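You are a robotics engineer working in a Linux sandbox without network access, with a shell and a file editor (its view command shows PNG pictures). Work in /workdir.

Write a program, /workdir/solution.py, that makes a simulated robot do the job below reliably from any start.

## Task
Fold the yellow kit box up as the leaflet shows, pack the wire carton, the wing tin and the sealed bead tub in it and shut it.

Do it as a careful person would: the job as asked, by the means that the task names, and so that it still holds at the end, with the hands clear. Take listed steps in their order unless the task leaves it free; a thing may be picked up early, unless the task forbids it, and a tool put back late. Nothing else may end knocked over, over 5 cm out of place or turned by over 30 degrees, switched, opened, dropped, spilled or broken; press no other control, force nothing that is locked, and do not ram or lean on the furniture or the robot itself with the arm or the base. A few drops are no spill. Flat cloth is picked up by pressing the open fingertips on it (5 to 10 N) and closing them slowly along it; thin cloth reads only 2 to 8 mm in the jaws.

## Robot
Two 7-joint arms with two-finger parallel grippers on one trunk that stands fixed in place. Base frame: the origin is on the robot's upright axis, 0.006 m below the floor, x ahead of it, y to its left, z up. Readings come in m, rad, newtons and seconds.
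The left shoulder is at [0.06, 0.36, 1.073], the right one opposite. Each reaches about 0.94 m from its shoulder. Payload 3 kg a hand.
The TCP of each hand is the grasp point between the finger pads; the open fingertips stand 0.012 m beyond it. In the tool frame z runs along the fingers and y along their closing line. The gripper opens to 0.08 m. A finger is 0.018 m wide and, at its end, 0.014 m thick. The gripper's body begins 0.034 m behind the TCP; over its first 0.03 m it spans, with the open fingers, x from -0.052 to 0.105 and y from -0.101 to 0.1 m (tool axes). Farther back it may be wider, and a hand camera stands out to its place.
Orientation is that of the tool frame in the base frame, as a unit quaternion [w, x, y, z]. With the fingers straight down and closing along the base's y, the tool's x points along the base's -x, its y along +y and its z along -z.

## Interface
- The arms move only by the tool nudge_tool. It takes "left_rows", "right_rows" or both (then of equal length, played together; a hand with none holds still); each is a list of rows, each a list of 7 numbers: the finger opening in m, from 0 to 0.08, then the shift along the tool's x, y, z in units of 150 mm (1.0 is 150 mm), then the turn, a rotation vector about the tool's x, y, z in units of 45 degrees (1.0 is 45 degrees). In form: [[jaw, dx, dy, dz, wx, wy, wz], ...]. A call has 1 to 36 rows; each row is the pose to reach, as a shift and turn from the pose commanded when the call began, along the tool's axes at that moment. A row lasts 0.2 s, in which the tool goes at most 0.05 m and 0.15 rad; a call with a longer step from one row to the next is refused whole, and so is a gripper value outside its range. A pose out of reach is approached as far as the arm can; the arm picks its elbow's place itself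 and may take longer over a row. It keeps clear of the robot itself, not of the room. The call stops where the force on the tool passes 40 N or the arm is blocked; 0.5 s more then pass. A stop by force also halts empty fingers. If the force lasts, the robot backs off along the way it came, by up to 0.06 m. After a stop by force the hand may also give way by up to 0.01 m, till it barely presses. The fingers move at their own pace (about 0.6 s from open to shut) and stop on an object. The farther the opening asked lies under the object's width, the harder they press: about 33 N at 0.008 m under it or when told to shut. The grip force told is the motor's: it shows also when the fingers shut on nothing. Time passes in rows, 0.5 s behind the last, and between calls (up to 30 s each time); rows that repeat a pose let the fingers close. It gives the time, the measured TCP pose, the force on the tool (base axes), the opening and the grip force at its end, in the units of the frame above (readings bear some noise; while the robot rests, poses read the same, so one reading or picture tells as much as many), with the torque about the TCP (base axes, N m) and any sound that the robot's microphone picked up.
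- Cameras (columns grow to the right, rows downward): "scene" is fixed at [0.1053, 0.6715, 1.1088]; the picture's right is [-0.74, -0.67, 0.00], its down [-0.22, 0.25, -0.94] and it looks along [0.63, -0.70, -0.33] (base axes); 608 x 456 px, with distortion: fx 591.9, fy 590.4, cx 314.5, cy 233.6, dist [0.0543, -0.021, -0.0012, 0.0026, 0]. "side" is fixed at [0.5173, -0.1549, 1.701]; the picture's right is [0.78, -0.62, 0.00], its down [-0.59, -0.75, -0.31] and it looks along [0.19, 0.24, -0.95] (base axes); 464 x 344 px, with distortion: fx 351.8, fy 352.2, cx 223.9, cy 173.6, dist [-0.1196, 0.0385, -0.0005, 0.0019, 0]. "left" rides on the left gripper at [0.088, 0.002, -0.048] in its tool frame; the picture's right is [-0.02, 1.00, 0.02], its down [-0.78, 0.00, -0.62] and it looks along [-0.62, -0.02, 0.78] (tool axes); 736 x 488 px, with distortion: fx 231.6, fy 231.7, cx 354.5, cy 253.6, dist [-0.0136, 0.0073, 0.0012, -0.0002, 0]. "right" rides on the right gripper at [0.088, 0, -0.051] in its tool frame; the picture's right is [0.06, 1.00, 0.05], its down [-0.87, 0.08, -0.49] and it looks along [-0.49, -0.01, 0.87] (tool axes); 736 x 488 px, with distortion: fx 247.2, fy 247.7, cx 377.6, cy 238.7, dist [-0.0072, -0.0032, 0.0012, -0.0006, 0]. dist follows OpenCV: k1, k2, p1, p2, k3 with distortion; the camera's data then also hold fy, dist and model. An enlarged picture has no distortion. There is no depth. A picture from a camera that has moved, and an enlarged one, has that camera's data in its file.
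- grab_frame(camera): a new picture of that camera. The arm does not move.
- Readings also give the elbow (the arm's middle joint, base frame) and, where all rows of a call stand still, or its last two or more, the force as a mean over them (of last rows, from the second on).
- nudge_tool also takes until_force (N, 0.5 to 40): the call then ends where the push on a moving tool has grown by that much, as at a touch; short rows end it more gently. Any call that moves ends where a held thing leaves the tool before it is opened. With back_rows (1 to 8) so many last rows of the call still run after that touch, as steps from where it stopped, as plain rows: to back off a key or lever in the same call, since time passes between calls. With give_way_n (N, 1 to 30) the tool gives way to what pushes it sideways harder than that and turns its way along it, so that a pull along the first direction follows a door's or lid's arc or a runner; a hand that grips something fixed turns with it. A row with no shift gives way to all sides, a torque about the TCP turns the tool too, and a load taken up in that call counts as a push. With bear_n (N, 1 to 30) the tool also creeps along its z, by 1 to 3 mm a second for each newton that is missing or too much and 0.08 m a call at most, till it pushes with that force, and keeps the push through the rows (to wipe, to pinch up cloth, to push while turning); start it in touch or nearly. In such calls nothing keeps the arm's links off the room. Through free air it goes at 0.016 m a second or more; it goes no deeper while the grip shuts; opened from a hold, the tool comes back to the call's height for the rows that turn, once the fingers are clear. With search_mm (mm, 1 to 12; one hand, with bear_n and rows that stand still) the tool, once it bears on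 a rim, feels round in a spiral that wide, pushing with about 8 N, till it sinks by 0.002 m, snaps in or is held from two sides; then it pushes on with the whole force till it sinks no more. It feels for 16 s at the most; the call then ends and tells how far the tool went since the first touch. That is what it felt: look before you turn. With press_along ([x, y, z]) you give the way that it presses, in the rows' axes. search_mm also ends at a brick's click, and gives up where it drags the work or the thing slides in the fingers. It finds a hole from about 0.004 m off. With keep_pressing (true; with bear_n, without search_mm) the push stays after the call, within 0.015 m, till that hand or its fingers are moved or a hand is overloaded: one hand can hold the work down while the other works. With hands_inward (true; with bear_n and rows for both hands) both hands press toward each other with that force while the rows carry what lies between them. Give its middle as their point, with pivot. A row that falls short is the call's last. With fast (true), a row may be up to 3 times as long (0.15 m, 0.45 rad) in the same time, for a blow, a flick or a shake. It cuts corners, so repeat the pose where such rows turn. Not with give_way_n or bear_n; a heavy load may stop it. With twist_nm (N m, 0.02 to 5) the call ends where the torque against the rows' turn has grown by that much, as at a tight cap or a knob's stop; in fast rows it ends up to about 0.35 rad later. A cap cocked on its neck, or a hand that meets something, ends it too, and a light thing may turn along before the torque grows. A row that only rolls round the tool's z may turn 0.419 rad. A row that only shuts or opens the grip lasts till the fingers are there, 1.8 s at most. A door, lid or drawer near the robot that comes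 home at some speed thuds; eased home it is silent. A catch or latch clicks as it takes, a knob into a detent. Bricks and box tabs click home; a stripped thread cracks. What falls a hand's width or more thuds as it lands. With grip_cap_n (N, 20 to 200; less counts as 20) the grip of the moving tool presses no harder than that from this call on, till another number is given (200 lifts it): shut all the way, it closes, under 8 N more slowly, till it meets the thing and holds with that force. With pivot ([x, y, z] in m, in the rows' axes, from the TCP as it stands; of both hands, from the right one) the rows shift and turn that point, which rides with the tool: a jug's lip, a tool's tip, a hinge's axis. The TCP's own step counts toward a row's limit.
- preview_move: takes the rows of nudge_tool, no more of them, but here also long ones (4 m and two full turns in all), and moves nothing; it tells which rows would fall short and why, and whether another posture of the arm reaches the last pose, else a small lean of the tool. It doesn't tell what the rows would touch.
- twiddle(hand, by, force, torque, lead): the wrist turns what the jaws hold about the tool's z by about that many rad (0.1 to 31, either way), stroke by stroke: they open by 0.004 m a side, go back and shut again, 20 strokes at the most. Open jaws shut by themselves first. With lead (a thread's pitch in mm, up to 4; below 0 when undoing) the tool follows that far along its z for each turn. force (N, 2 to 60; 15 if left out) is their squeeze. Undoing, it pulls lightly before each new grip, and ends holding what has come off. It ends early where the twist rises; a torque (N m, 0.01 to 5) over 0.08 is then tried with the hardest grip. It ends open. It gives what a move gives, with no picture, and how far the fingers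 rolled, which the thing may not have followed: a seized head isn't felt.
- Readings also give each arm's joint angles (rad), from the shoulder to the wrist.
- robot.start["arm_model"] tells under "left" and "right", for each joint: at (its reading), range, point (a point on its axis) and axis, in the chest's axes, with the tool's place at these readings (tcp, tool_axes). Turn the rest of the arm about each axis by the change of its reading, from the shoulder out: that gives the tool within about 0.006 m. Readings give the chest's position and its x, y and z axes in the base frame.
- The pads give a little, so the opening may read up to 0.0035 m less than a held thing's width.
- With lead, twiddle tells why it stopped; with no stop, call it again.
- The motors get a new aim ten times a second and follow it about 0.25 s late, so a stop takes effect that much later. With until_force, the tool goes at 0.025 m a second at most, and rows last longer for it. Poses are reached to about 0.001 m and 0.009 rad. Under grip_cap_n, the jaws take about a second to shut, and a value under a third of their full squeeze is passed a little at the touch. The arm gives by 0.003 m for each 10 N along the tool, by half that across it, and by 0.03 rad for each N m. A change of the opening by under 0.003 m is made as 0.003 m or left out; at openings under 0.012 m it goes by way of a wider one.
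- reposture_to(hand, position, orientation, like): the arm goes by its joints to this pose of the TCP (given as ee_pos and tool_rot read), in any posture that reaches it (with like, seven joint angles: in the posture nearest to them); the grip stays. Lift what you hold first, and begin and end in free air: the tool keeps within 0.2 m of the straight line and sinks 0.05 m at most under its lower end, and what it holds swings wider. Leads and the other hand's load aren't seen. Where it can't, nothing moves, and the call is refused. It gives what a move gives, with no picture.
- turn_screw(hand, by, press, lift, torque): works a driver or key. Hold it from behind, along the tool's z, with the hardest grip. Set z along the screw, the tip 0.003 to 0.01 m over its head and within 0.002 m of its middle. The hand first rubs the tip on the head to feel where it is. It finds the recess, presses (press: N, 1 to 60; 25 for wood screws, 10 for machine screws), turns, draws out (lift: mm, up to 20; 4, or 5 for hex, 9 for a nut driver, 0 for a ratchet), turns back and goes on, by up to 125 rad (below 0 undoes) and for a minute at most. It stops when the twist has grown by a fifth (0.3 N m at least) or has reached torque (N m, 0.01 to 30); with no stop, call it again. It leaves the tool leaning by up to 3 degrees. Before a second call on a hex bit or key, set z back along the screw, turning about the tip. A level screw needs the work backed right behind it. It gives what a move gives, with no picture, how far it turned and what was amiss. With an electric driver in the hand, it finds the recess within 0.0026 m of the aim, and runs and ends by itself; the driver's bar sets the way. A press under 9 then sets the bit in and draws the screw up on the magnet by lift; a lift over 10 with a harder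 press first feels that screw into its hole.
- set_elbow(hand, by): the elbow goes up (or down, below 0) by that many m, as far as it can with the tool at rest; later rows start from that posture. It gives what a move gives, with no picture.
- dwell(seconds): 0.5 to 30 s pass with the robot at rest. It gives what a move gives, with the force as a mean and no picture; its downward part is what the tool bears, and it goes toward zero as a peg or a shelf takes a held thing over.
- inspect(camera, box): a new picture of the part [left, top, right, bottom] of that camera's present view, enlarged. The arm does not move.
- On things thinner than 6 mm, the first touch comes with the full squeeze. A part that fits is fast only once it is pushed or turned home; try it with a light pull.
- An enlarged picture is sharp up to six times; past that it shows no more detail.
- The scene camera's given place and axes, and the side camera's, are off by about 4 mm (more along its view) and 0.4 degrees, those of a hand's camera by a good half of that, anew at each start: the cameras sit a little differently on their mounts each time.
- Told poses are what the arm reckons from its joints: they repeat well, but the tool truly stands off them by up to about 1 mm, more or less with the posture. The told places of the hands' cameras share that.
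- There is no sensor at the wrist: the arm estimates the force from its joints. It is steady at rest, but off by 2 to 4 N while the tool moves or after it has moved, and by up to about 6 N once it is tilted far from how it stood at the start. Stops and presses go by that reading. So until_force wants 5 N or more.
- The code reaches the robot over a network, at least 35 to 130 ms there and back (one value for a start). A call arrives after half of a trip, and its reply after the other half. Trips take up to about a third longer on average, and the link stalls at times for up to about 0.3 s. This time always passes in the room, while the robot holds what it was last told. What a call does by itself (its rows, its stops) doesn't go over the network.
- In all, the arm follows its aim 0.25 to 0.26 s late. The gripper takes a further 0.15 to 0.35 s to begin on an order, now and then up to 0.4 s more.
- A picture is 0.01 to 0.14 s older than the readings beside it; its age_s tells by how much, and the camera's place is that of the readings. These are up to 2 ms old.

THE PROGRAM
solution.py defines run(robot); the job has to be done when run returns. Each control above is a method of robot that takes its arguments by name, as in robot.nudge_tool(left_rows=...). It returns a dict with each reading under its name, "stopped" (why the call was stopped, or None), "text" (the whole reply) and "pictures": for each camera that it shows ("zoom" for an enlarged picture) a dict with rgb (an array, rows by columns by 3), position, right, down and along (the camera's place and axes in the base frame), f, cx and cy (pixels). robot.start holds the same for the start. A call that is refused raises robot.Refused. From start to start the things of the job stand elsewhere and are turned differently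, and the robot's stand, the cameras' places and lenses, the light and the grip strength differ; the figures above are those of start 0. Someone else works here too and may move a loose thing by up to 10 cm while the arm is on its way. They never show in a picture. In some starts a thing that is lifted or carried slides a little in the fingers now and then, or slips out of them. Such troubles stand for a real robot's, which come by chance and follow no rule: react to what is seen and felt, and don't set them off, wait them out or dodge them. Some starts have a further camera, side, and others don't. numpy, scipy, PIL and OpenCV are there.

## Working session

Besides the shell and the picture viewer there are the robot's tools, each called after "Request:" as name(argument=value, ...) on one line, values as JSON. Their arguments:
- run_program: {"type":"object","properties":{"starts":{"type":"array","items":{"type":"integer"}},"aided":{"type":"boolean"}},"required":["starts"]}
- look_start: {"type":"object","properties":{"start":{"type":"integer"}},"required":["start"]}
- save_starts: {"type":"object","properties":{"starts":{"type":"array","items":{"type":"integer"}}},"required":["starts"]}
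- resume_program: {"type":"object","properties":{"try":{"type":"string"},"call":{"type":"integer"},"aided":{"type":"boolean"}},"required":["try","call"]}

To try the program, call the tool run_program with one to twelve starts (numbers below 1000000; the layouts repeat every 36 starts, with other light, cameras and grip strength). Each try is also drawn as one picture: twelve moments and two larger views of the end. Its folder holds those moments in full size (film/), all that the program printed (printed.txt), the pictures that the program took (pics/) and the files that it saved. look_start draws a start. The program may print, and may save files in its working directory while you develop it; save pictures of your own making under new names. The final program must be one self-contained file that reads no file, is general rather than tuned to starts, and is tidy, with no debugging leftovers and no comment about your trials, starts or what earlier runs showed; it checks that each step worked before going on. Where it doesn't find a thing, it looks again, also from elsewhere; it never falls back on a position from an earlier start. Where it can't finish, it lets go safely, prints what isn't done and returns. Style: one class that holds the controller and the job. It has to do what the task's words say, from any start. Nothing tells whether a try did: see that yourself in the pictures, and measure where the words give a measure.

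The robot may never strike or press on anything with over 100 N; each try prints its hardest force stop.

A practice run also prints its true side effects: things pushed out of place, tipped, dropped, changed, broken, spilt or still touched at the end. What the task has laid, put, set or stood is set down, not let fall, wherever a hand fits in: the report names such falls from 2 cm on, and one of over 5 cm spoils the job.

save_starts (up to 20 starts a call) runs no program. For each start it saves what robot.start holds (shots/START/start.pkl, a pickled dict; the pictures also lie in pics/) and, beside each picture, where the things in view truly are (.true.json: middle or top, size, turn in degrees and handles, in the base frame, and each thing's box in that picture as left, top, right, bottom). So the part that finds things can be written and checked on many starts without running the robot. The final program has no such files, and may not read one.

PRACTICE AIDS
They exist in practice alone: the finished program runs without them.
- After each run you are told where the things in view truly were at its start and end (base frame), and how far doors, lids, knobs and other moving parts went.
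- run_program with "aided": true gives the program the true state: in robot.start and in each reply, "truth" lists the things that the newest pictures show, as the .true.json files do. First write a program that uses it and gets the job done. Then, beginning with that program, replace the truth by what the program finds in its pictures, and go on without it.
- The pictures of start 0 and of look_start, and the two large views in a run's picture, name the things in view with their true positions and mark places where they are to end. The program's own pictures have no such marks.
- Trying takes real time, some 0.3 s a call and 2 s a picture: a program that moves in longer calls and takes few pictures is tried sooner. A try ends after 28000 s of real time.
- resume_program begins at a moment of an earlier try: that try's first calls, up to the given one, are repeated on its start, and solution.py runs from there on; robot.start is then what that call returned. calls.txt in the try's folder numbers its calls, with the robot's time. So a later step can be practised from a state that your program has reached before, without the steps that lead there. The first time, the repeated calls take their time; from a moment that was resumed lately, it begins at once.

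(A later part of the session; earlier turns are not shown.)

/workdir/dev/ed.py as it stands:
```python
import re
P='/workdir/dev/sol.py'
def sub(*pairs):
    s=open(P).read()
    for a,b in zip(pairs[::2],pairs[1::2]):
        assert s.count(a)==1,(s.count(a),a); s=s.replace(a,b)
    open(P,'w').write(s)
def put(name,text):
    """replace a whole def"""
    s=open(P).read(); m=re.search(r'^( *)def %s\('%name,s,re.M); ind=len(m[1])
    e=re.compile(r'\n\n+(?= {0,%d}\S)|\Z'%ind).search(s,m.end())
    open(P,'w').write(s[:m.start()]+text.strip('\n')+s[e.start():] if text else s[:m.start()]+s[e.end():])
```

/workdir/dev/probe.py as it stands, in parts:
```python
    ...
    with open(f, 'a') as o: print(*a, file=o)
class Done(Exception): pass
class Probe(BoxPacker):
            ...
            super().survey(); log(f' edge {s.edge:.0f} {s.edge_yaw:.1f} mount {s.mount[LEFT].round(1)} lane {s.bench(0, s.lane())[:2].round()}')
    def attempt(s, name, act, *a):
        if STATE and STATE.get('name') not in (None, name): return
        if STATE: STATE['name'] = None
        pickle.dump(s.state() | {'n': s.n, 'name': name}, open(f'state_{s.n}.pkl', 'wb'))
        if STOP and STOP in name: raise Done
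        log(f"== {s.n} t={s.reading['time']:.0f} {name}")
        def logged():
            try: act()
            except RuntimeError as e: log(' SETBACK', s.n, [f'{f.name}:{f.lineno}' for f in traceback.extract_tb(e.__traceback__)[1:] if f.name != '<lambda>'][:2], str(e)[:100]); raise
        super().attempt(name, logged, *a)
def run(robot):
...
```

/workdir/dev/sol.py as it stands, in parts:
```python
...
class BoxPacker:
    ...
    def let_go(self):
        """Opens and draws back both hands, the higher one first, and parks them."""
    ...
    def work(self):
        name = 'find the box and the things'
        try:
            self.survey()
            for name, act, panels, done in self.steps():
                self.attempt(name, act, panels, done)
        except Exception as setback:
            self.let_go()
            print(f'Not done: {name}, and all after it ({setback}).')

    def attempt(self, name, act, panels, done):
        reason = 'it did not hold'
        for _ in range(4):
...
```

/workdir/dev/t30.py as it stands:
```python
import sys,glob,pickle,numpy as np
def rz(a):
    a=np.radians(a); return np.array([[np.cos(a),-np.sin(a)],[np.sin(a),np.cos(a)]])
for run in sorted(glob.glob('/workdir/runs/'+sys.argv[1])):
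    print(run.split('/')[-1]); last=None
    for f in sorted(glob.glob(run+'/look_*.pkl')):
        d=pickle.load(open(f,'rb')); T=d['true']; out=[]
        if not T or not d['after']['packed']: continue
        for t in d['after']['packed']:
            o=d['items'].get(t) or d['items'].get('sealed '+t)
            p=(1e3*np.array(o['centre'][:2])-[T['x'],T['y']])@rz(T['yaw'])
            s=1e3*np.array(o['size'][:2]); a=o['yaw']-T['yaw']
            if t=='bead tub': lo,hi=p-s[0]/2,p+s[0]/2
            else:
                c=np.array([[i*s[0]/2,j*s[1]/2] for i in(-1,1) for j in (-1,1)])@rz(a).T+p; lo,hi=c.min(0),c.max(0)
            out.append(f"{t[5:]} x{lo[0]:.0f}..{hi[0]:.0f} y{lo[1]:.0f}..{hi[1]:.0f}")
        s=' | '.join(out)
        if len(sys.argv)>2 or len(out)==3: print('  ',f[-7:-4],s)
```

Request:
run_program(starts=[252,255,257,260,262,264,266,269], aided=true)

```text
start 252: the program ran to its end; ended at 1194 s after 593 calls; force stops 0; side effects: none; picture: runs/086_start252/film.png
truly, at the start (base frame, m): yellow kit box middle [0.711, 0.131, 0.747], turned 30.0 degrees; wire carton middle [0.629, -0.064, 0.755], turned 3.0 degrees; yellow kit box inside top [0.71, 0.132, 0.749], turned 30.0 degrees; wing tin middle [0.847, -0.086, 0.755], turned -113.0 degrees; sealed bead tub middle [0.745, -0.107, 0.755], turned -141.0 degrees; yellow kit box left lid wing middle [0.54, 0.247, 0.747], turned to 0.0 degrees (shut 90.0, open 0.0); yellow kit box lid middle [0.619, 0.289, 0.747], turned to -0.0 degrees (shut 90.0, open 0.0); yellow kit box lid flap middle [0.576, 0.362, 0.747], turned to 0.0 degrees (shut 90.0, open 0.0); yellow kit box left back ear middle [0.578, 0.162, 0.747], turned to 0.0 degrees (shut 90.0,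 open 0.0); yellow kit box back wall middle [0.663, 0.212, 0.747], turned to -0.0 degrees (shut 90.0, open 0.0); yellow kit box right lid wing middle [0.694, 0.336, 0.747], turned to 0.0 degrees (shut 90.0, open 0.0); yellow kit box left side middle [0.625, 0.081, 0.747], turned to 0.0 degrees (shut 90.0, open 0.0); yellow kit box right back ear middle [0.749, 0.261, 0.747], turned to 0.0 degrees (shut 90.0, open 0.0); round punch middle [0.627, -0.227, 0.774], turned -80.0 degrees; round punch middle [0.67, -0.219, 0.774], turned -80.0 degrees; yellow kit box right side middle [0.797, 0.181, 0.747], turned to -0.0 degrees (shut 90.0, open 0.0)
truly, at the end (base frame, m): yellow kit box middle [0.633, 0.083, 0.747], turned 61.0 degrees; yellow kit box inside top [0.632, 0.084, 0.749], turned 61.0 degrees; yellow kit box right side middle [0.67, 0.151, 0.77], turned to 89.2 degrees (shut 90.0, open 0.0); yellow kit box right lid wing middle [0.663, 0.147, 0.775], turned to 96.3 degrees (shut 90.0, open 0.0); yellow kit box right back ear middle [0.598, 0.161, 0.77], turned to 89.5 degrees (shut 90.0, open 0.0); yellow kit box lid middle [0.627, 0.087, 0.792], turned to 93.2 degrees (shut 90.0, open 0.0); yellow kit box wall top middle [0.694, 0.051, 0.793], turned to 81.2 degrees (shut 90.0, open 0.0); yellow kit box lid flap middle [0.686, 0.055, 0.773], turned to 86.3 degrees (shut 90.0, open 0.0); yellow kit box inner wall middle [0.69, 0.052, 0.771], turned to 97.8 degrees (shut 90.0, open 0.0); yellow kit box front wall middle [0.696, 0.049, 0.77], turned to 89.4 degrees (shut 90.0, open 0.0); yellow kit box back wall middle [0.57, 0.118, 0.77], turned to 87.2 degrees (shut 90.0, open 0.0); yellow kit box left lid wing middle [0.596, 0.024, 0.775], turned to 95.8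 degrees (shut 90.0, open 0.0); yellow kit box left side middle [0.597, 0.016, 0.77], turned to 89.2 degrees (shut 90.0, open 0.0); box leaflet middle [0.979, 0.163, 0.878], turned -86.0 degrees; round punch middle [0.627, -0.227, 0.774], turned -80.0 degrees; round punch middle [0.67, -0.219, 0.774], turned -80.0 degrees
truly, parts that move: yellow kit box left lid wing turns from 90 (shut) to 0 (open) degrees: 0 at the start, -1.6 to 161.4 on the way, 95.8 at the end; yellow kit box lid turns from 90 (shut) to 0 (open) degrees: -0 at the start, -2.3 to 93.2 on the way, 93.2 at the end; yellow kit box lid flap turns from 90 (shut) to 0 (open) degrees: 0 at the start, -2.6 to 91.4 on the way, 86.3 at the end; yellow kit box left back ear turns from 90 (shut) to 0 (open) degrees: 0 at the start, 0 to 155.5 on the way, 89.3 at the end; yellow kit box back wall turns from 90 (shut) to 0 (open) degrees: -0 at the start, -1.1 to 90.7 on the way, 87.2 at the end; yellow kit box right lid wing turns from 90 (shut) to 0 (open) degrees: 0 at the start, 0 to 163.1 on the way, 96.3 at the end; yellow kit box left side turns from 90 (shut) to 0 (open) degrees: 0 at the start, 0 to 119.9 on the way, 89.2 at the end; yellow kit box right back ear turns from 90 (shut) to 0 (open) degrees: 0 at the start, 0 to 160.3 on the way, 89.5 at the end

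start 255: the program ran to its end; ended at 1182 s after 582 calls; force stops 0; side effects: none; picture: runs/086_start255/film.png
truly, at the start (base frame, m): yellow kit box middle [0.677, 0.138, 0.745], turned 31.0 degrees; wire carton middle [0.755, -0.138, 0.753], turned 71.0 degrees; yellow kit box inside top [0.676, 0.14, 0.747], turned 31.0 degrees; wing tin middle [0.616, -0.046, 0.752], turned 16.0 degrees; sealed bead tub middle [0.658, -0.123, 0.753], turned -164.0 degrees; round punch middle [0.603, -0.216, 0.775], turned -92.0 degrees; round punch middle [0.651, -0.218, 0.775], turned -92.0 degrees; round punch middle [0.699, -0.219, 0.775], turned -92.0 degrees; guide plate middle [0.596, -0.408, 0.751], turned -111.0 degrees; round punch middle [0.746, -0.221, 0.775], turned -92.0 degrees; punch stand middle [0.722, -0.22, 0.752], turned -92.0 degrees; cutter die middle [0.739, -0.385, 0.768], turned -81.0 degrees; round punch middle [0.794, -0.222, 0.775], turned -92.0 degrees; yellow kit box left back ear middle [0.544, 0.169, 0.745], turned to 0.0 degrees (shut 90.0, open 0.0); yellow kit box left lid wing middle [0.506, 0.254, 0.745], turned to 0.0 degrees (shut 90.0, open 0.0); yellow kit box back wall middle [0.629, 0.22, 0.745], turned to -0.0 degrees (shut 90.0, open 0.0)
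truly, at the end (base frame, m): yellow kit box middle [0.619, 0.052, 0.745], turned 61.0 degrees; yellow kit box inside top [0.618, 0.053, 0.747], turned 61.0 degrees; yellow kit box right side middle [0.656, 0.119, 0.768], turned to 89.2 degrees (shut 90.0, open 0.0); yellow kit box right lid wing middle [0.649, 0.115, 0.773], turned to 96.2 degrees (shut 90.0, open 0.0); yellow kit box right back ear middle [0.584, 0.13, 0.768], turned to 89.5 degrees (shut 90.0, open 0.0); yellow kit box lid middle [0.613, 0.055, 0.79], turned to 93.1 degrees (shut 90.0, open 0.0); yellow kit box wall top middle [0.679, 0.019, 0.791], turned to 81.1 degrees (shut 90.0, open 0.0); yellow kit box lid flap middle [0.672, 0.023, 0.771], turned to 86.5 degrees (shut 90.0, open 0.0); yellow kit box inner wall middle [0.676, 0.021, 0.769], turned to 97.8 degrees (shut 90.0, open 0.0); yellow kit box front wall middle [0.682, 0.017, 0.768], turned to 89.4 degrees (shut 90.0, open 0.0); yellow kit box back wall middle [0.556, 0.087, 0.768], turned to 87.2 degrees (shut 90.0, open 0.0); yellow kit box left lid wing middle [0.581, -0.008, 0.773], turned to 93.5 degrees (shut 90.0, open 0.0); yellow kit box left side middle [0.582, -0.015, 0.768], turned to 89.8 degrees (shut 90.0, open 0.0); box leaflet middle [0.956, 0.2, 0.876], turned -86.0 degrees; round punch middle [0.603, -0.216, 0.775], turned -92.0 degrees; round punch middle [0.651, -0.218, 0.775], turned -92.0 degrees
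truly, parts that move: yellow kit box left back ear turns from 90 (shut) to 0 (open) degrees: 0 at the start, 0 to 154.3 on the way, 89.4 at the end; yellow kit box left lid wing turns from 90 (shut) to 0 (open) degrees: 0 at the start, -1.1 to 160.1 on the way, 93.5 at the end; yellow kit box back wall turns from 90 (shut) to 0 (open) degrees: -0 at the start, -1.4 to 90.6 on the way, 87.2 at the end; yellow kit box right side turns from 90 (shut) to 0 (open) degrees: -0 at the start, -0 to 133.4 on the way, 89.2 at the end; yellow kit box left side turns from 90 (shut) to 0 (open) degrees: 0 at the start, 0 to 120 on the way, 89.8 at the end; yellow kit box right back ear turns from 90 (shut) to 0 (open) degrees: 0 at the start, 0 to 160 on the way, 89.5 at the end; yellow kit box front wall turns from 90 (shut) to 0 (open) degrees: -0 at the start, -0.1 to 91.2 on the way, 89.4 at the end; yellow kit box lid turns from 90 (shut) to 0 (open) degrees: -0 at the start, -2.3 to 93.1 on the way, 93.1 at the end

start 257: the program ran to its end; ended at 1182 s after 583 calls; force stops 0; side effects: none; picture: runs/086_start257/film.png
truly, at the start (base frame, m): yellow kit box middle [0.653, 0.149, 0.739], turned 12.0 degrees; wire carton middle [0.735, -0.094, 0.746], turned 13.0 degrees; yellow kit box inside top [0.653, 0.151, 0.741], turned 12.0 degrees; wing tin middle [0.598, -0.074, 0.746], turned 166.0 degrees; sealed bead tub middle [0.807, -0.101, 0.747], turned 13.0 degrees; round punch middle [0.614, -0.191, 0.769], turned -87.0 degrees; yellow kit box left back ear middle [0.537, 0.22, 0.739], turned to 0.0 degrees (shut 90.0, open 0.0); yellow kit box back wall middle [0.634, 0.241, 0.739], turned to -0.0 degrees (shut 90.0, open 0.0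); round punch middle [0.663, -0.189, 0.769], turned -87.0 degrees; yellow kit box left side middle [0.556, 0.128, 0.739], turned to 0.0 degrees (shut 90.0, open 0.0); yellow kit box left lid wing middle [0.527, 0.312, 0.739], turned to 0.0 degrees (shut 90.0, open 0.0); yellow kit box lid middle [0.615, 0.328, 0.739], turned to 0.0 degrees (shut 90.0, open 0.0); guide plate middle [0.628, -0.353, 0.745], turned -73.0 degrees; round punch middle [0.711, -0.187, 0.769], turned -87.0 degrees; yellow kit box right back ear middle [0.73, 0.262, 0.739], turned to 0.0 degrees (shut 90.0, open 0.0); yellow kit box right side middle [0.75, 0.17, 0.739], turned to -0.0 degrees (shut 90.0, open 0.0)
truly, at the end (base frame, m): yellow kit box middle [0.619, 0.08, 0.739], turned 62.0 degrees; yellow kit box inside top [0.617, 0.081, 0.741], turned 62.0 degrees; yellow kit box right lid wing middle [0.649, 0.146, 0.766], turned to 90.5 degrees (shut 90.0, open 0.0); yellow kit box right side middle [0.655, 0.148, 0.762], turned to 89.3 degrees (shut 90.0, open 0.0); yellow kit box right back ear middle [0.583, 0.158, 0.762], turned to 89.5 degrees (shut 90.0, open 0.0); yellow kit box lid middle [0.612, 0.084, 0.783], turned to 93.5 degrees (shut 90.0, open 0.0); yellow kit box wall top middle [0.679, 0.048, 0.785], turned to 82.0 degrees (shut 90.0, open 0.0); yellow kit box lid flap middle [0.672, 0.052, 0.764], turned to 86.0 degrees (shut 90.0, open 0.0); yellow kit box inner wall middle [0.675, 0.05, 0.763], turned to 97.0 degrees (shut 90.0, open 0.0); yellow kit box front wall middle [0.682, 0.046, 0.762], turned to 89.4 degrees (shut 90.0, open 0.0); yellow kit box back wall middle [0.555, 0.115, 0.762], turned to 87.2 degrees (shut 90.0, open 0.0); yellow kit box left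 lid wing middle [0.581, 0.02, 0.766], turned to 94.2 degrees (shut 90.0, open 0.0); yellow kit box left side middle [0.582, 0.013, 0.762], turned to 90.3 degrees (shut 90.0, open 0.0); box leaflet middle [0.948, 0.188, 0.87], turned -79.0 degrees; round punch middle [0.614, -0.191, 0.769], turned -87.0 degrees; guide plate middle [0.628, -0.353, 0.745], turned -73.0 degrees
truly, parts that move: yellow kit box left back ear turns from 90 (shut) to 0 (open) degrees: 0 at the start, 0 to 155 on the way, 89.4 at the end; yellow kit box back wall turns from 90 (shut) to 0 (open) degrees: -0 at the start, -1.5 to 90.7 on the way, 87.2 at the end; yellow kit box left side turns from 90 (shut) to 0 (open) degrees: 0 at the start, 0 to 119.6 on the way, 90.3 at the end; yellow kit box left lid wing turns from 90 (shut) to 0 (open) degrees: 0 at the start, -1 to 160.8 on the way, 94.2 at the end; yellow kit box lid turns from 90 (shut) to 0 (open) degrees: 0 at the start, -2.3 to 93.5 on the way, 93.5 at the end; yellow kit box right back ear turns from 90 (shut) to 0 (open) degrees: 0 at the start, 0 to 161.3 on the way, 89.5 at the end; yellow kit box right side turns from 90 (shut) to 0 (open) degrees: -0 at the start, -0 to 133.7 on the way, 89.3 at the end; yellow kit box front wall turns from 90 (shut) to 0 (open) degrees: -0 at the start, -0.1 to 91.1 on the way, 89.4 at the end

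start 260: the program ran to its end; ended at 1249 s after 608 calls; force stops 0; side effects: none; picture: runs/086_start260/film.png
truly, at the start (base frame, m): yellow kit box middle [0.691, 0.188, 0.747], turned 166.0 degrees; wire carton middle [0.778, -0.137, 0.755], turned 2.0 degrees; yellow kit box inside top [0.691, 0.187, 0.748], turned 166.0 degrees; wing tin middle [0.65, -0.162, 0.754], turned 170.0 degrees; sealed bead tub middle [0.904, -0.153, 0.755], turned -55.0 degrees; yellow kit box right side middle [0.595, 0.213, 0.747], turned to -0.0 degrees (shut 90.0, open 0.0); yellow kit box right front ear middle [0.619, 0.307, 0.747], turned to -0.0 degrees (shut 90.0, open 0.0); yellow kit box front wall middle [0.714, 0.28, 0.747], turned to -0.0 degrees (shut 90.0, open 0.0); yellow kit box wall top middle [0.721, 0.305, 0.747], turned to -0.0 degrees (shut 90.0, open 0.0); yellow kit box right back ear middle [0.572, 0.122, 0.747], turned to 0.0 degrees (shut 90.0, open 0.0); yellow kit box inner wall middle [0.727, 0.33, 0.747], turned to 0.0 degrees (shut 90.0, open 0.0); yellow kit box back wall middle [0.668, 0.097, 0.747], turned to -0.0 degrees (shut 90.0, open 0.0); yellow kit box left side middle [0.787, 0.164, 0.747], turned to -0.0 degrees (shut 90.0, open 0.0); yellow kit box left front ear middle [0.811, 0.258, 0.747], turned to -0.0 degrees (shut 90.0, open 0.0); round punch middle [0.652, -0.276, 0.777], turned -88.0 degrees; yellow kit box left back ear middle [0.764, 0.073, 0.747], turned to 0.0 degrees (shut 90.0, open 0.0)
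truly, at the end (base frame, m): yellow kit box middle [0.651, 0.02, 0.747], turned 62.0 degrees; yellow kit box inside top [0.65, 0.021, 0.748], turned 62.0 degrees; yellow kit box right side middle [0.688, 0.088, 0.769], turned to 89.2 degrees (shut 90.0, open 0.0); yellow kit box right lid wing middle [0.681, 0.084, 0.774], turned to 95.3 degrees (shut 90.0, open 0.0); yellow kit box lid middle [0.645, 0.024, 0.791], turned to 93.2 degrees (shut 90.0, open 0.0); yellow kit box wall top middle [0.712, -0.013, 0.792], turned to 81.4 degrees (shut 90.0, open 0.0); yellow kit box lid flap middle [0.704, -0.009, 0.773], turned to 86.3 degrees (shut 90.0, open 0.0); yellow kit box inner wall middle [0.708, -0.011, 0.771], turned to 97.6 degrees (shut 90.0, open 0.0); yellow kit box front wall middle [0.714, -0.014, 0.769], turned to 89.4 degrees (shut 90.0, open 0.0); yellow kit box back wall middle [0.587, 0.055, 0.769], turned to 87.2 degrees (shut 90.0, open 0.0); yellow kit box left side middle [0.615, -0.047, 0.769], turned to 90.9 degrees (shut 90.0, open 0.0); round punch middle [0.652, -0.276, 0.777], turned -88.0 degrees; box leaflet middle [1.016, 0.172, 0.878], turned -92.0 degrees; round punch middle [0.701, -0.274, 0.777], turned -88.0 degrees; guide plate middle [0.649, -0.449, 0.752], turned -97.0 degrees; round punch middle [0.749, -0.272, 0.777], turned -88.0 degrees
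truly, parts that move: yellow kit box right side turns from 90 (shut) to 0 (open) degrees: -0 at the start, -0 to 134.6 on the way, 89.2 at the end; yellow kit box right front ear turns from 90 (shut) to 0 (open) degrees: -0 at the start, -0.3 to 143.2 on the way, 89.6 at the end; yellow kit box front wall turns from 90 (shut) to 0 (open) degrees: -0 at the start, -0.1 to 91 on the way, 89.4 at the end; yellow kit box wall top turns from 90 (shut) to 0 (open) degrees: -0 at the start, -0.6 to 98.3 on the way, 81.4 at the end; yellow kit box right back ear turns from 90 (shut) to 0 (open) degrees: 0 at the start, -0.2 to 158.5 on the way, 89.4 at the end; yellow kit box inner wall turns from 90 (shut) to 0 (open) degrees: 0 at the start, -0.7 to 106.1 on the way, 97.6 at the end; yellow kit box back wall turns from 90 (shut) to 0 (open) degrees: -0 at the start, -1 to 90.7 on the way, 87.2 at the end; yellow kit box left side turns from 90 (shut) to 0 (open) degrees: -0 at the start, -0 to 119.2 on the way, 90.9 at the end

start 262: the program ran to its end; ended at 1233 s after 625 calls; force stops 0; side effects: none; picture: runs/086_start262/film.png
truly, at the start (base frame, m): yellow kit box middle [0.68, 0.112, 0.736], turned -1.0 degrees; wire carton middle [0.808, -0.057, 0.744], turned -169.0 degrees; yellow kit box inside top [0.68, 0.114, 0.737], turned -1.0 degrees; wing tin middle [0.708, -0.164, 0.744], turned 136.0 degrees; sealed bead tub middle [0.6, -0.116, 0.745], turned -11.0 degrees; round punch middle [0.643, -0.254, 0.762], turned -85.0 degrees; round punch middle [0.686, -0.25, 0.762], turned -85.0 degrees; yellow kit box left back ear middle [0.583, 0.208, 0.736], turned to 0.0 degrees (shut 90.0, open 0.0); round punch middle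 [0.728, -0.247, 0.762], turned -85.0 degrees; yellow kit box left lid wing middle [0.595, 0.3, 0.736], turned to 0.0 degrees (shut 90.0, open 0.0); guide plate middle [0.654, -0.405, 0.742], turned -108.0 degrees; yellow kit box left side middle [0.581, 0.114, 0.736], turned to -0.0 degrees (shut 90.0, open 0.0); round punch middle [0.771, -0.243, 0.762], turned -85.0 degrees; punch stand middle [0.75, -0.245, 0.742], turned -85.0 degrees; yellow kit box back wall middle [0.682, 0.206, 0.736], turned to -0.0 degrees (shut 90.0, open 0.0); yellow kit box lid middle [0.684, 0.295, 0.736], turned to 0.0 degrees (shut 90.0, open 0.0)
truly, at the end (base frame, m): yellow kit box middle [0.619, 0.024, 0.736], turned 61.0 degrees; yellow kit box inside top [0.617, 0.025, 0.737], turned 61.0 degrees; yellow kit box right side middle [0.656, 0.091, 0.759], turned to 89.2 degrees (shut 90.0, open 0.0); yellow kit box right lid wing middle [0.65, 0.088, 0.764], turned to 94.2 degrees (shut 90.0, open 0.0); yellow kit box right back ear middle [0.584, 0.102, 0.759], turned to 89.4 degrees (shut 90.0, open 0.0); yellow kit box lid middle [0.612, 0.027, 0.78], turned to 93.1 degrees (shut 90.0, open 0.0); yellow kit box wall top middle [0.678, -0.01, 0.782], turned to 80.7 degrees (shut 90.0, open 0.0); yellow kit box lid flap middle [0.671, -0.006, 0.762], turned to 86.4 degrees (shut 90.0, open 0.0); yellow kit box inner wall middle [0.675, -0.008, 0.76], turned to 98.3 degrees (shut 90.0, open 0.0); yellow kit box front wall middle [0.681, -0.012, 0.759], turned to 89.4 degrees (shut 90.0, open 0.0); yellow kit box back wall middle [0.555, 0.059, 0.759], turned to 87.2 degrees (shut 90.0, open 0.0); yellow kit box left lid wing middle [0.579, -0.037, 0.764], turned to 89.6 degrees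 (shut 90.0, open 0.0); yellow kit box left side middle [0.581, -0.043, 0.759], turned to 89.2 degrees (shut 90.0, open 0.0); round punch middle [0.643, -0.254, 0.762], turned -85.0 degrees; box leaflet middle [1.005, 0.134, 0.867], turned -87.0 degrees; round punch middle [0.686, -0.25, 0.762], turned -85.0 degrees
truly, parts that move: yellow kit box left back ear turns from 90 (shut) to 0 (open) degrees: 0 at the start, 0 to 155.1 on the way, 89.3 at the end; yellow kit box left lid wing turns from 90 (shut) to 0 (open) degrees: 0 at the start, -1 to 161.6 on the way, 89.6 at the end; yellow kit box left side turns from 90 (shut) to 0 (open) degrees: -0 at the start, -0 to 119.7 on the way, 89.2 at the end; yellow kit box back wall turns from 90 (shut) to 0 (open) degrees: -0 at the start, -1.5 to 90.6 on the way, 87.2 at the end; yellow kit box lid turns from 90 (shut) to 0 (open) degrees: 0 at the start, -2.4 to 93.1 on the way, 93.1 at the end; yellow kit box lid flap turns from 90 (shut) to 0 (open) degrees: 0 at the start, -2.5 to 91.3 on the way, 86.4 at the end; yellow kit box left front ear turns from 90 (shut) to 0 (open) degrees: -0 at the start, -0 to 144.1 on the way, 89.6 at the end; yellow kit box right side turns from 90 (shut) to 0 (open) degrees: -0 at the start, -0 to 134.3 on the way, 89.2 at the end

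start 264: the program ran to its end; ended at 1168 s after 551 calls; force stops 0; side effects: none; picture: runs/086_start264/film.png
truly, at the start (base frame, m): yellow kit box middle [0.701, 0.07, 0.743], turned 21.0 degrees; wire carton middle [0.639, -0.14, 0.75], turned 105.0 degrees; yellow kit box inside top [0.701, 0.072, 0.744], turned 21.0 degrees; wing tin middle [0.695, -0.225, 0.75], turned 57.0 degrees; sealed bead tub middle [0.831, -0.208, 0.751], turned 134.0 degrees; yellow kit box left back ear middle [0.575, 0.121, 0.743], turned to 0.0 degrees (shut 90.0, open 0.0); yellow kit box left side middle [0.609, 0.034, 0.743], turned to 0.0 degrees (shut 90.0, open 0.0); yellow kit box left lid wing middle [0.551, 0.211, 0.743], turned to 0.0 degrees (shut 90.0, open 0.0); yellow kit box back wall middle [0.667, 0.158, 0.743], turned to -0.0 degrees (shut 90.0, open 0.0); round punch middle [0.623, -0.342, 0.772], turned -85.0 degrees; yellow kit box lid middle [0.635, 0.241, 0.743], turned to -0.0 degrees (shut 90.0, open 0.0); round punch middle [0.669, -0.338, 0.772], turned -85.0 degrees; yellow kit box left front ear middle [0.644, -0.056, 0.743], turned to -0.0 degrees (shut 90.0, open 0.0); round punch middle [0.716, -0.334, 0.772], turned -85.0 degrees; yellow kit box lid flap middle [0.604, 0.32, 0.743], turned to 0.0 degrees (shut 90.0, open 0.0); yellow kit box front wall middle [0.735, -0.018, 0.743], turned to -0.0 degrees (shut 90.0, open 0.0)
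truly, at the end (base frame, m): yellow kit box middle [0.646, 0.011, 0.743], turned 61.0 degrees; yellow kit box inside top [0.644, 0.011, 0.744], turned 61.0 degrees; yellow kit box right side middle [0.682, 0.078, 0.766], turned to 89.4 degrees (shut 90.0, open 0.0); yellow kit box right lid wing middle [0.675, 0.075, 0.769], turned to 95.1 degrees (shut 90.0, open 0.0); yellow kit box right back ear middle [0.61, 0.089, 0.766], turned to 89.5 degrees (shut 90.0, open 0.0); yellow kit box lid middle [0.639, 0.014, 0.786], turned to 94.1 degrees (shut 90.0, open 0.0); yellow kit box wall top middle [0.706, -0.022, 0.788], turned to 83.5 degrees (shut 90.0, open 0.0); yellow kit box inner wall middle [0.702, -0.02, 0.767], turned to 95.6 degrees (shut 90.0, open 0.0); yellow kit box front wall middle [0.709, -0.024, 0.766], turned to 89.4 degrees (shut 90.0, open 0.0); yellow kit box back wall middle [0.582, 0.046, 0.766], turned to 87.3 degrees (shut 90.0, open 0.0); yellow kit box left lid wing middle [0.608, -0.049, 0.769], turned to 95.2 degrees (shut 90.0, open 0.0); yellow kit box left side middle [0.609, -0.056, 0.766], turned to 90.6 degrees (shut 90.0, open 0.0); round punch middle [0.623, -0.342, 0.772], turned -85.0 degrees; round punch middle [0.669, -0.338, 0.772], turned -85.0 degrees; round punch middle [0.716, -0.334, 0.772], turned -85.0 degrees; box leaflet middle [1.033, 0.021, 0.874], turned -89.0 degrees
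truly, parts that move: yellow kit box left back ear turns from 90 (shut) to 0 (open) degrees: 0 at the start, 0 to 154.8 on the way, 89.4 at the end; yellow kit box left side turns from 90 (shut) to 0 (open) degrees: 0 at the start, 0 to 120.1 on the way, 90.6 at the end; yellow kit box left lid wing turns from 90 (shut) to 0 (open) degrees: 0 at the start, -1.2 to 160.2 on the way, 95.2 at the end; yellow kit box back wall turns from 90 (shut) to 0 (open) degrees: -0 at the start, -1.2 to 90.6 on the way, 87.3 at the end; yellow kit box lid turns from 90 (shut) to 0 (open) degrees: -0 at the start, -2.3 to 94.1 on the way, 94.1 at the end; yellow kit box left front ear turns from 90 (shut) to 0 (open) degrees: -0 at the start, -0 to 145.8 on the way, 89.6 at the end; yellow kit box lid flap turns from 90 (shut) to 0 (open) degrees: 0 at the start, -2.7 to 91.4 on the way, 85.5 at the end; yellow kit box front wall turns from 90 (shut) to 0 (open) degrees: -0 at the start, -0.5 to 91.4 on the way, 89.4 at the end

start 266: the program ran to its end; ended at 1277 s after 605 calls; force stops 0; side effects: none; picture: runs/086_start266/film.png
truly, at the start (base frame, m): yellow kit box middle [0.725, 0.122, 0.741], turned -6.0 degrees; wire carton middle [0.566, -0.061, 0.749], turned 166.0 degrees; yellow kit box inside top [0.725, 0.124, 0.743], turned -6.0 degrees; wing tin middle [0.706, -0.162, 0.749], turned -88.0 degrees; sealed bead tub middle [0.632, -0.085, 0.75], turned 163.0 degrees; round punch middle [0.65, -0.235, 0.771], turned -96.0 degrees; round punch middle [0.603, -0.229, 0.771], turned -96.0 degrees; round punch middle [0.697, -0.24, 0.771], turned -96.0 degrees; round punch middle [0.555, -0.224, 0.771], turned -96.0 degrees; round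 punch middle [0.745, -0.245, 0.771], turned -96.0 degrees; yellow kit box left side middle [0.626, 0.133, 0.741], turned to -0.0 degrees (shut 90.0, open 0.0); punch stand middle [0.674, -0.237, 0.748], turned -96.0 degrees; yellow kit box left back ear middle [0.637, 0.226, 0.741], turned to 0.0 degrees (shut 90.0, open 0.0); cutter die middle [0.645, -0.41, 0.764], turned -99.0 degrees; round punch middle [0.792, -0.251, 0.771], turned -96.0 degrees; yellow kit box left front ear middle [0.615, 0.037, 0.741], turned to -0.0 degrees (shut 90.0, open 0.0)
truly, at the end (base frame, m): yellow kit box middle [0.618, 0.039, 0.741], turned 61.0 degrees; yellow kit box inside top [0.617, 0.04, 0.743], turned 61.0 degrees; yellow kit box right side middle [0.655, 0.107, 0.764], turned to 89.4 degrees (shut 90.0, open 0.0); yellow kit box right lid wing middle [0.648, 0.103, 0.768], turned to 97.1 degrees (shut 90.0, open 0.0); yellow kit box lid middle [0.612, 0.043, 0.785], turned to 93.9 degrees (shut 90.0, open 0.0); yellow kit box wall top middle [0.678, 0.006, 0.787], turned to 81.2 degrees (shut 90.0, open 0.0); yellow kit box lid flap middle [0.671, 0.01, 0.766], turned to 85.7 degrees (shut 90.0, open 0.0); yellow kit box inner wall middle [0.675, 0.008, 0.765], turned to 97.8 degrees (shut 90.0, open 0.0); yellow kit box front wall middle [0.681, 0.005, 0.764], turned to 89.4 degrees (shut 90.0, open 0.0); yellow kit box back wall middle [0.555, 0.074, 0.764], turned to 87.3 degrees (shut 90.0, open 0.0); yellow kit box left side middle [0.581, -0.028, 0.764], turned to 90.0 degrees (shut 90.0, open 0.0); round punch middle [0.555, -0.224, 0.771], turned -96.0 degrees; round punch middle [0.603, -0.229, 0.771], turned -96.0 degrees; guide plate middle [0.535, -0.415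, 0.746], turned -101.0 degrees; round punch middle [0.65, -0.235, 0.771], turned -96.0 degrees; box leaflet middle [0.982, 0.104, 0.873], turned -94.0 degrees
truly, parts that move: yellow kit box left side turns from 90 (shut) to 0 (open) degrees: -0 at the start, -0 to 121.1 on the way, 90 at the end; yellow kit box left back ear turns from 90 (shut) to 0 (open) degrees: 0 at the start, 0 to 157.3 on the way, 89.4 at the end; yellow kit box left front ear turns from 90 (shut) to 0 (open) degrees: -0 at the start, -0 to 145.5 on the way, 89.6 at the end; yellow kit box back wall turns from 90 (shut) to 0 (open) degrees: -0 at the start, -1.5 to 90.7 on the way, 87.3 at the end; yellow kit box right side turns from 90 (shut) to 0 (open) degrees: -0 at the start, -0 to 134.2 on the way, 89.4 at the end; yellow kit box right back ear turns from 90 (shut) to 0 (open) degrees: 0 at the start, 0 to 160.9 on the way, 89.5 at the end; yellow kit box front wall turns from 90 (shut) to 0 (open) degrees: -0 at the start, -0.2 to 91 on the way, 89.4 at the end; yellow kit box lid turns from 90 (shut) to 0 (open) degrees: 0 at the start, -2.4 to 93.9 on the way, 93.9 at the end

start 269: the program ran to its end; ended at 1206 s after 606 calls; force stops 0; side effects: none; picture: runs/086_start269/film.png
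truly, at the start (base frame, m): yellow kit box middle [0.735, 0.202, 0.75], turned 12.0 degrees; wire carton middle [0.83, -0.07, 0.758], turned 96.0 degrees; yellow kit box inside top [0.735, 0.204, 0.751], turned 12.0 degrees; wing tin middle [0.7, -0.063, 0.757], turned -176.0 degrees; sealed bead tub middle [0.602, -0.049, 0.759], turned 102.0 degrees; round punch middle [0.627, -0.194, 0.78], turned -87.0 degrees; round punch middle [0.675, -0.192, 0.78], turned -87.0 degrees; round punch middle [0.724, -0.189, 0.78], turned -87.0 degrees; round punch middle [0.772, -0.186, 0.78], turned -87.0 degrees; punch stand middle [0.748, -0.187, 0.757], turned -87.0 degrees; round punch middle [0.821, -0.183, 0.78], turned -87.0 degrees; guide plate middle [0.652, -0.408, 0.756], turned -100.0 degrees; yellow kit box left back ear middle [0.619, 0.273, 0.75], turned to 0.0 degrees (shut 90.0, open 0.0); yellow kit box left side middle [0.639, 0.181, 0.75], turned to -0.0 degrees (shut 90.0, open 0.0); cutter die middle [0.792, -0.367, 0.774], turned -73.0 degrees; yellow kit box left lid wing middle [0.609, 0.365, 0.75], turned to 0.0 degrees (shut 90.0, open 0.0)
truly, at the end (base frame, m): yellow kit box middle [0.619, 0.07, 0.75], turned 61.0 degrees; yellow kit box right lid wing middle [0.649, 0.134, 0.778], turned to 93.7 degrees (shut 90.0, open 0.0); yellow kit box right side middle [0.656, 0.137, 0.773], turned to 89.2 degrees (shut 90.0, open 0.0); yellow kit box lid middle [0.612, 0.073, 0.795], turned to 93.1 degrees (shut 90.0, open 0.0); yellow kit box wall top middle [0.678, 0.036, 0.796], turned to 80.6 degrees (shut 90.0, open 0.0); yellow kit box lid flap middle [0.671, 0.04, 0.776], turned to 86.4 degrees (shut 90.0, open 0.0); yellow kit box inner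 wall middle [0.675, 0.038, 0.774], turned to 98.3 degrees (shut 90.0, open 0.0); yellow kit box front wall middle [0.681, 0.035, 0.773], turned to 89.4 degrees (shut 90.0, open 0.0); yellow kit box back wall middle [0.555, 0.105, 0.773], turned to 87.2 degrees (shut 90.0, open 0.0); yellow kit box left lid wing middle [0.58, 0.009, 0.778], turned to 92.5 degrees (shut 90.0, open 0.0); yellow kit box left side middle [0.581, 0.003, 0.773], turned to 89.9 degrees (shut 90.0, open 0.0); round punch middle [0.627, -0.194, 0.78], turned -87.0 degrees; round punch middle [0.675, -0.192, 0.78], turned -87.0 degrees; box leaflet middle [0.995, 0.272, 0.881], turned -84.0 degrees; guide plate middle [0.652, -0.408, 0.756], turned -100.0 degrees; round punch middle [0.724, -0.189, 0.78], turned -87.0 degrees
truly, parts that move: yellow kit box left back ear turns from 90 (shut) to 0 (open) degrees: 0 at the start, 0 to 156.1 on the way, 89.4 at the end; yellow kit box left side turns from 90 (shut) to 0 (open) degrees: -0 at the start, -0 to 119.7 on the way, 89.9 at the end; yellow kit box left lid wing turns from 90 (shut) to 0 (open) degrees: 0 at the start, -0.3 to 156.7 on the way, 92.5 at the end; yellow kit box left front ear turns from 90 (shut) to 0 (open) degrees: -0 at the start, -0 to 143.9 on the way, 89.6 at the end; yellow kit box back wall turns from 90 (shut) to 0 (open) degrees: -0 at the start, -1.2 to 90.6 on the way, 87.2 at the end; yellow kit box right side turns from 90 (shut) to 0 (open) degrees: -0 at the start, -0 to 134 on the way, 89.2 at the end; yellow kit box right back ear turns from 90 (shut) to 0 (open) degrees: 0 at the start, 0 to 158.1 on the way, 89.5 at the end; yellow kit box front wall turns from 90 (shut) to 0 (open) degrees: -0 at the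 start, -0 to 90.9 on the way, 89.4 at the end
```

```bash
cd /workdir && cat runs/086_*/printed.txt | head -20; dev/A '086*' | cut -c1-170 | head -70; cd dev && python3 t30.py '086*' | cut -c1-200 | head -40
```

```text
# 086_start252
 429 spot carton [-1.1  3.9] -1 [2. 2.] tin [-0.6  4.7] 0 [-1. -1.] tub [-1.4  0.5] -39 [0. 0.]
END 591 t=1193
# 086_start255
END 580 t=1181
# 086_start257
 97 look 523,78,-88 err 3.2 -0.5 -0.0 le=68/70 ri=70/71
 ! 228 roll_front:736 go r F2 o27.9 e5 the held thing left the tool
 ! 491 fold_wings:799 go l F7 o22.0 e1 the held thing left the tool
 ! 493 fold_wings:799 go l F10 o15.2 e2 the held thing left the tool
 ! 505 fold_wings:799 go r F8 o13.6 g3 e3 the held thing left the tool
END 581 t=1182
# 086_start260
 454 spot tub [0.8 5.5] 35 [-2.  1.]
 ! 456 pack:924 hover r F3 o0.0 e6 touch
 ! 523 fold_wings:792 crease r F4 o2.9 g21 e0 the held thing left the tool
 ! 530 fold_wings:799 go r F2 o16.3 e2 the held thing left the tool
END 606 t=1248
# 086_start262
 390 spot tin [ 0.6 -0.8] -1 [ 1. -0.] tub [ 5.2 -1.3] -3 [-3. -0.]
 429 spot carton [2.3 5.9] -1 [-2.  2.] tub [ 1.6 -0.3] 11 [1. 1.]
 ! 440 pack:936 carry r F2 o32.2 e1 the held thing left the tool
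 SETBACK 441 ['pack:936', 'carry:919'] the right hand has no proper grip: its jaws are 0.0 mm apart
 457 spot carton [1.7 4.8] -1 [-2.  2.] tub [ 1.6 -0.2] 6 [2. 2.]
 ! 530 fold_wings:799 go l F2 o20.9 e0 the held thing left the tool
 ! 532 fold_wings:799 go l F3 o15.9 e1 the held thing left the tool
 ! 534 fold_wings:799 go l F5 o15.0 e10 the held thing left the tool
 ! 542 fold_wings:796 go r F5 o30.4 e4 the held thing left the tool
 ! 546 fold_wings:799 go r F5 o15.4 e1 the held thing left the tool
 ! 547 fold_wings:799 go r F3 o11.7 e0 the held thing left the tool
END 623 t=1232
# 086_start264
 ! 230 roll_front:737 go r F2 o18.4 e3 the held thing left the tool
 ! 461 fold_wings:799 go l F2 o15.2 e2 the held thing left the tool
 ! 470 fold_wings:796 go r F5 o29.9 e3 the held thing left the tool
END 549 t=1167
# 086_start266
 ! 252 roll_front:737 go r F1 o18.4 e1 the held thing left the tool
 ! 516 fold_wings:799 go l F7 o15.9 e2 the held thing left the tool
 603 look 618,40,61 err 0.2 1.1 0.2 ba=87/87 li=106/94 fl=86/86
END 603 t=1276
# 086_start269
 ! 252 roll_front:737 go r F3 o18.3 e1 the held thing left the tool
 ! 357 pack:924 hover r F2 o0.0 e5 touch
 402 spot carton [0.2 6.1] -1 [0. 1.] tin [0.3 0.3] 0 [ 1. -1.] tub [-0.3  0.9] -12 [2. 2.]
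 441 spot carton [2.9 5.4] 0 [0. 3.] tub [-0.2  0.7] -12 [3. 4.]
 ! 524 fold_wings:797 go r F5 o30.0 e12 the held thing left the tool
 ! 527 fold_wings:799 go r F3 o16.5 e1 the held thing left the tool
 ! 529 fold_wings:799 go r F4 o15.0 e3 the held thing left the tool
END 604 t=1206
086_start252
   466 carton x-4..45 y10..59 | tin x-8..46 y-42..-4 | tub x-49..-7 y-22..20
   487 carton x-3..45 y10..58 | tin x-8..46 y-42..-4 | tub x-49..-7 y-22..20
   531 carton x-4..45 y8..57 | tin x-5..48 y-44..-7 | tub x-48..-6 y-26..16
   547 carton x-2..46 y9..57 | tin x-5..49 y-44..-6 | tub x-46..-4 y-26..16
   591 carton x-3..46 y9..58 | tin x-4..49 y-43..-6 | tub x-45..-3 y-27..15
086_start255
   455 carton x-1..45 y16..63 | tin x6..44 y-38..17 | tub x-51..-8 y-21..22
   476 carton x-1..45 y16..63 | tin x6..44 y-38..17 | tub x-51..-8 y-21..22
   520 carton x-2..44 y12..59 | tin x3..42 y-43..13 | tub x-50..-7 y-25..18
   536 carton x-3..44 y12..59 | tin x3..42 y-44..12 | tub x-50..-7 y-26..17
   580 carton x-2..45 y12..59 | tin x5..43 y-44..11 | tub x-49..-6 y-27..16
086_start257
   453 carton x-1..45 y12..58 | tin x7..44 y-42..11 | tub x-55..-11 y-22..22
   474 carton x-1..46 y13..60 | tin x7..44 y-42..11 | tub x-55..-11 y-22..22
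   521 carton x-4..43 y10..57 | tin x4..42 y-45..9 | tub x-55..-11 y-25..19
   537 carton x-2..45 y10..57 | tin x4..42 y-45..9 | tub x-53..-9 y-25..19
   581 carton x-2..45 y10..58 | tin x6..44 y-45..8 | tub x-54..-10 y-26..18
086_start260
   497 carton x-5..45 y9..59 | tin x-4..53 y-44..-2 | tub x-45..-1 y-25..19
   546 carton x-5..45 y6..56 | tin x-4..54 y-47..-5 | tub x-45..-1 y-29..15
   562 carton x-6..44 y6..56 | tin x-4..54 y-48..-6 | tub x-45..-1 y-29..15
   606 carton x-5..45 y7..57 | tin x-3..55 y-48..-6 | tub x-44..-0 y-29..15
086_start262
   492 carton x-6..42 y15..63 | tin x6..44 y-41..15 | tub x-51..-6 y-23..22
   513 carton x-7..41 y16..64 | tin x6..44 y-41..15 | tub x-52..-7 y-23..22
   563 carton x-6..42 y13..61 | tin x6..45 y-43..14 | tub x-49..-4 y-26..19
   579 carton x-6..42 y14..62 | tin x6..45 y-43..13 | tub x-50..-5 y-26..19
   623 carton x-6..42 y14..62 | tin x7..45 y-42..14 | tub x-49..-4 y-26..19
086_start264
   439 carton x-6..43 y9..58 | tin x-8..46 y-45..-6 | tub x-51..-6 y-24..21
   489 carton x-6..43 y7..56 | tin x-10..45 y-49..-9 | tub x-53..-8 y-28..17
   505 carton x-6..44 y6..56 | tin x-10..46 y-49..-9 | tub x-52..-7 y-28..17
   549 carton x-7..42 y7..56 | tin x-8..47 y-49..-9 | tub x-52..-7 y-30..15
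086_start266
   477 carton x-4..44 y15..62 | tin x7..47 y-42..15 | tub x-51..-11 y-20..20
   498 carton x-4..44 y15..62 | tin x8..48 y-42..15 | tub x-50..-10 y-20..20
   543 carton x-6..42 y10..58 | tin x3..43 y-46..10 | tub x-49..-9 y-21..19
   559 carton x-6..41 y11..58 | tin x2..42 y-47..10 | tub x-50..-10 y-22..18
   603 carton x-5..42 y11..58 | tin x4..43 y-48..8 | tub x-49..-9 y-23..17
```

View /workdir/runs/086_start266/film.png

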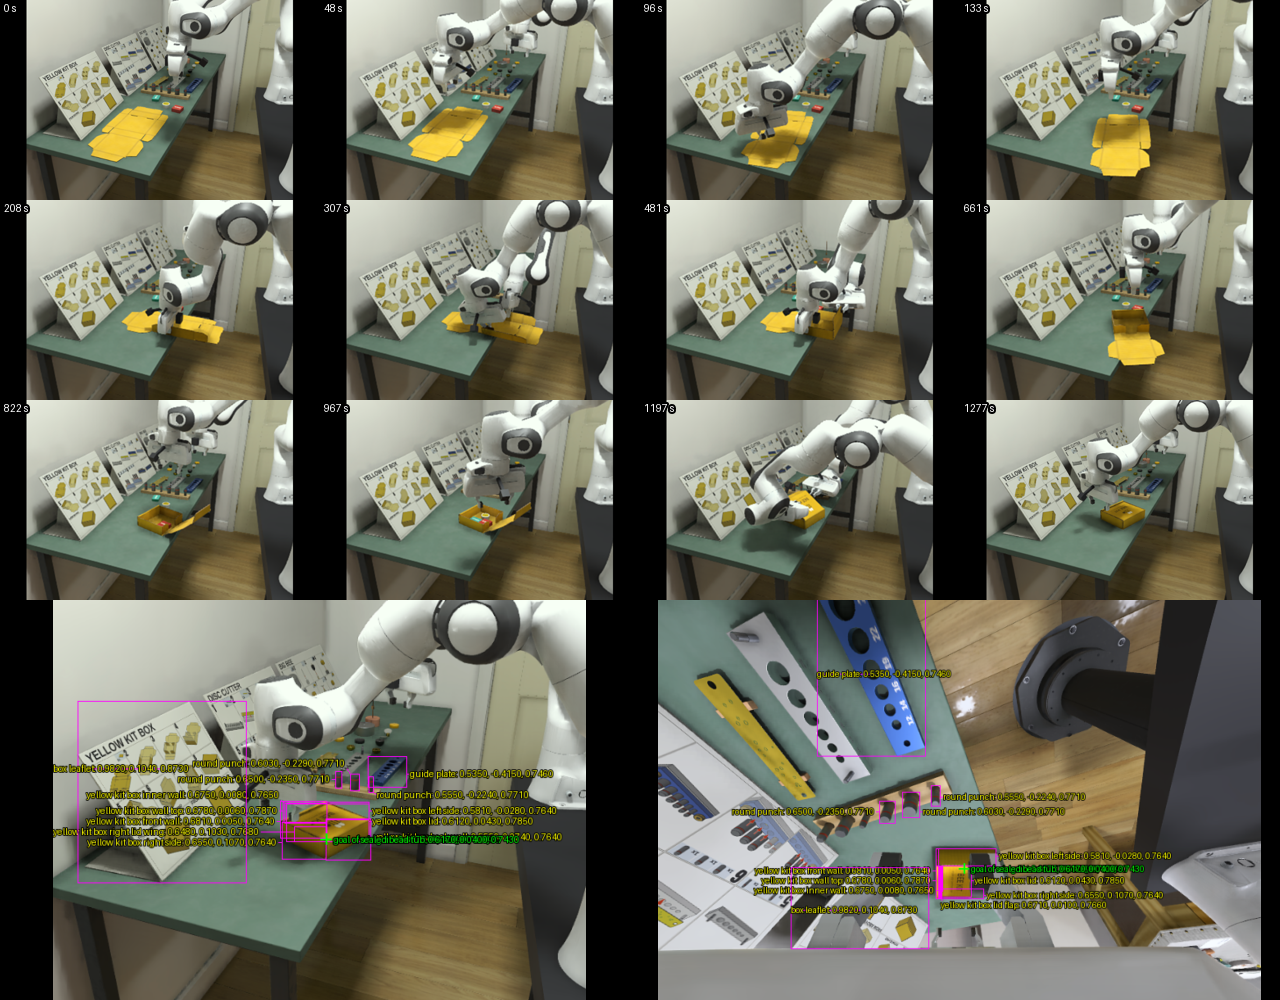

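```bash
cd /workdir/dev && cp sol.py sol_086.py && cat > e87.py <<'EOF'
from ed import *
sub("""                self.attempt(name, act, panels, done)
        except Exception as setback:
            self.let_go()
            print(f'Not done: {name}, and all after it ({setback}).')

    def attempt(self, name, act, panels, done):
""","""                self.attempt(act, panels, done)
        except Exception as setback:
            print(f'Not done: {name}, and all after it ({setback}).')
        self.let_go()

    def attempt(self, act, panels, done):
        \"\"\"Does a step and looks at the result, again and again until its test is passed, four times at most.\"\"\"
""")
s=open('probe.py').read()
s=s.replace("def attempt(s, name, act, *a):\n","def attempt(s, act, *a):\n        name = sys._getframe(1).f_locals['name']\n").replace("super().attempt(name, logged, *a)","super().attempt(logged, *a)").replace("class Done(Exception)","class Done(BaseException)")
open('probe.py','w').write(s)
EOF
python3 e87.py && cp sol.py ../solution.py && cp sol.py sol_087.py && cd .. && python3 - <<'EOF'
import ast,re
s=open('solution.py').read(); t=ast.parse(s)
print(len(s.splitlines()),'lines; longest',max(map(len,s.splitlines())),'; classes',[n.name for n in ast.walk(t) if isinstance(n,ast.ClassDef)])
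names=[n.name for n in ast.walk(t) if isinstance(n,ast.FunctionDef)]+[x.id for n in t.body if isinstance(n,ast.Assign) for x in ast.walk(n) if isinstance(x,ast.Name) and isinstance(x.ctx,ast.Store)]+[a.asname or a.name for n in t.body if isinstance(n,(ast.Import,ast.ImportFrom)) for a in n.names]
print('unused',[n for n in set(names) if len(re.findall(r'\b%s\b'%n,s))<2])
for f in ast.walk(t):
    if isinstance(f,(ast.FunctionDef,ast.Lambda)):
        used={x.id for x in ast.walk(f) if isinstance(x,ast.Name) and isinstance(x.ctx,ast.Load)}
        st={x.id for x in ast.walk(f) if isinstance(x,ast.Name) and isinstance(x.ctx,ast.Store)}|{a.arg for a in f.args.args}
        if st-used-{'_','self'}: print(getattr(f,'name','lambda'),f.lineno,st-used-{'_','self'})
print(re.findall(r'truth|open\(|pickle|print\(',s))
EOF
grep -n "#" solution.py | cut -c1-150; tail -32 solution.py
```

```text
1067 lines; longest 120 ; classes ['BoxPacker']
unused ['run', '__init__']
['print(']
26:PATCHES = {CARTON: ((46, 46), 1, 18.5), TIN: ((52, 36), 2, 17.5), TUB: ((32, 32), 21, 21)}  # size, from and to height
210:    # Frames
239:    # Arms
322:                if 'held thing' in stop and all(self.pose[hand].jaw for hand in rows):  # card slid off open jaws
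391:    # Seeing
515:                        sides = np.maximum(sides, usual) + 10 * (thing == TUB)  # glare may eat into a patch
567:    # Moving the box
645:    # Folding
731:        rocking = (42, 42, 50, 50) * 3 + (42,)  # lets the ears slip under the inner wall
810:    # Packing
946:        inward = 11 * (bool(self.packed) - pose.R[2, 0])  # the flap and the wings need room along the walls
955:    # Shutting
1019:    # The job
        yield 'fold the wings in', self.fold_wings, ('back', 'flap') + wings, lambda: box(*wings) > 80
        yield ('shut the lid', self.shut, ('back', 'lid', 'flap'),
               lambda: self.lid_gap < 4 and box('back') + box('lid') > 176)

    def work(self):
        name = 'find the box and the things'
        try:
            self.survey()
            for name, act, panels, done in self.steps():
                self.attempt(act, panels, done)
        except Exception as setback:
            print(f'Not done: {name}, and all after it ({setback}).')
        self.let_go()

    def attempt(self, act, panels, done):
        """Does a step and looks at the result, again and again until its test is passed, four times at most."""
        reason = 'it did not hold'
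        for _ in range(4):
            if done():
                return
            try:
                act()
            except RuntimeError as setback:
                reason = setback
                self.let_go()
            self.look(*panels)
        if not done():
            raise RuntimeError(reason)


def run(robot):
    BoxPacker(robot).work()
```

```bash
cd /workdir && cmp solution.py dev/sol_087.py && echo same && ls runs | tail -3
```

```text
same
086_start264
086_start266
086_start269
```

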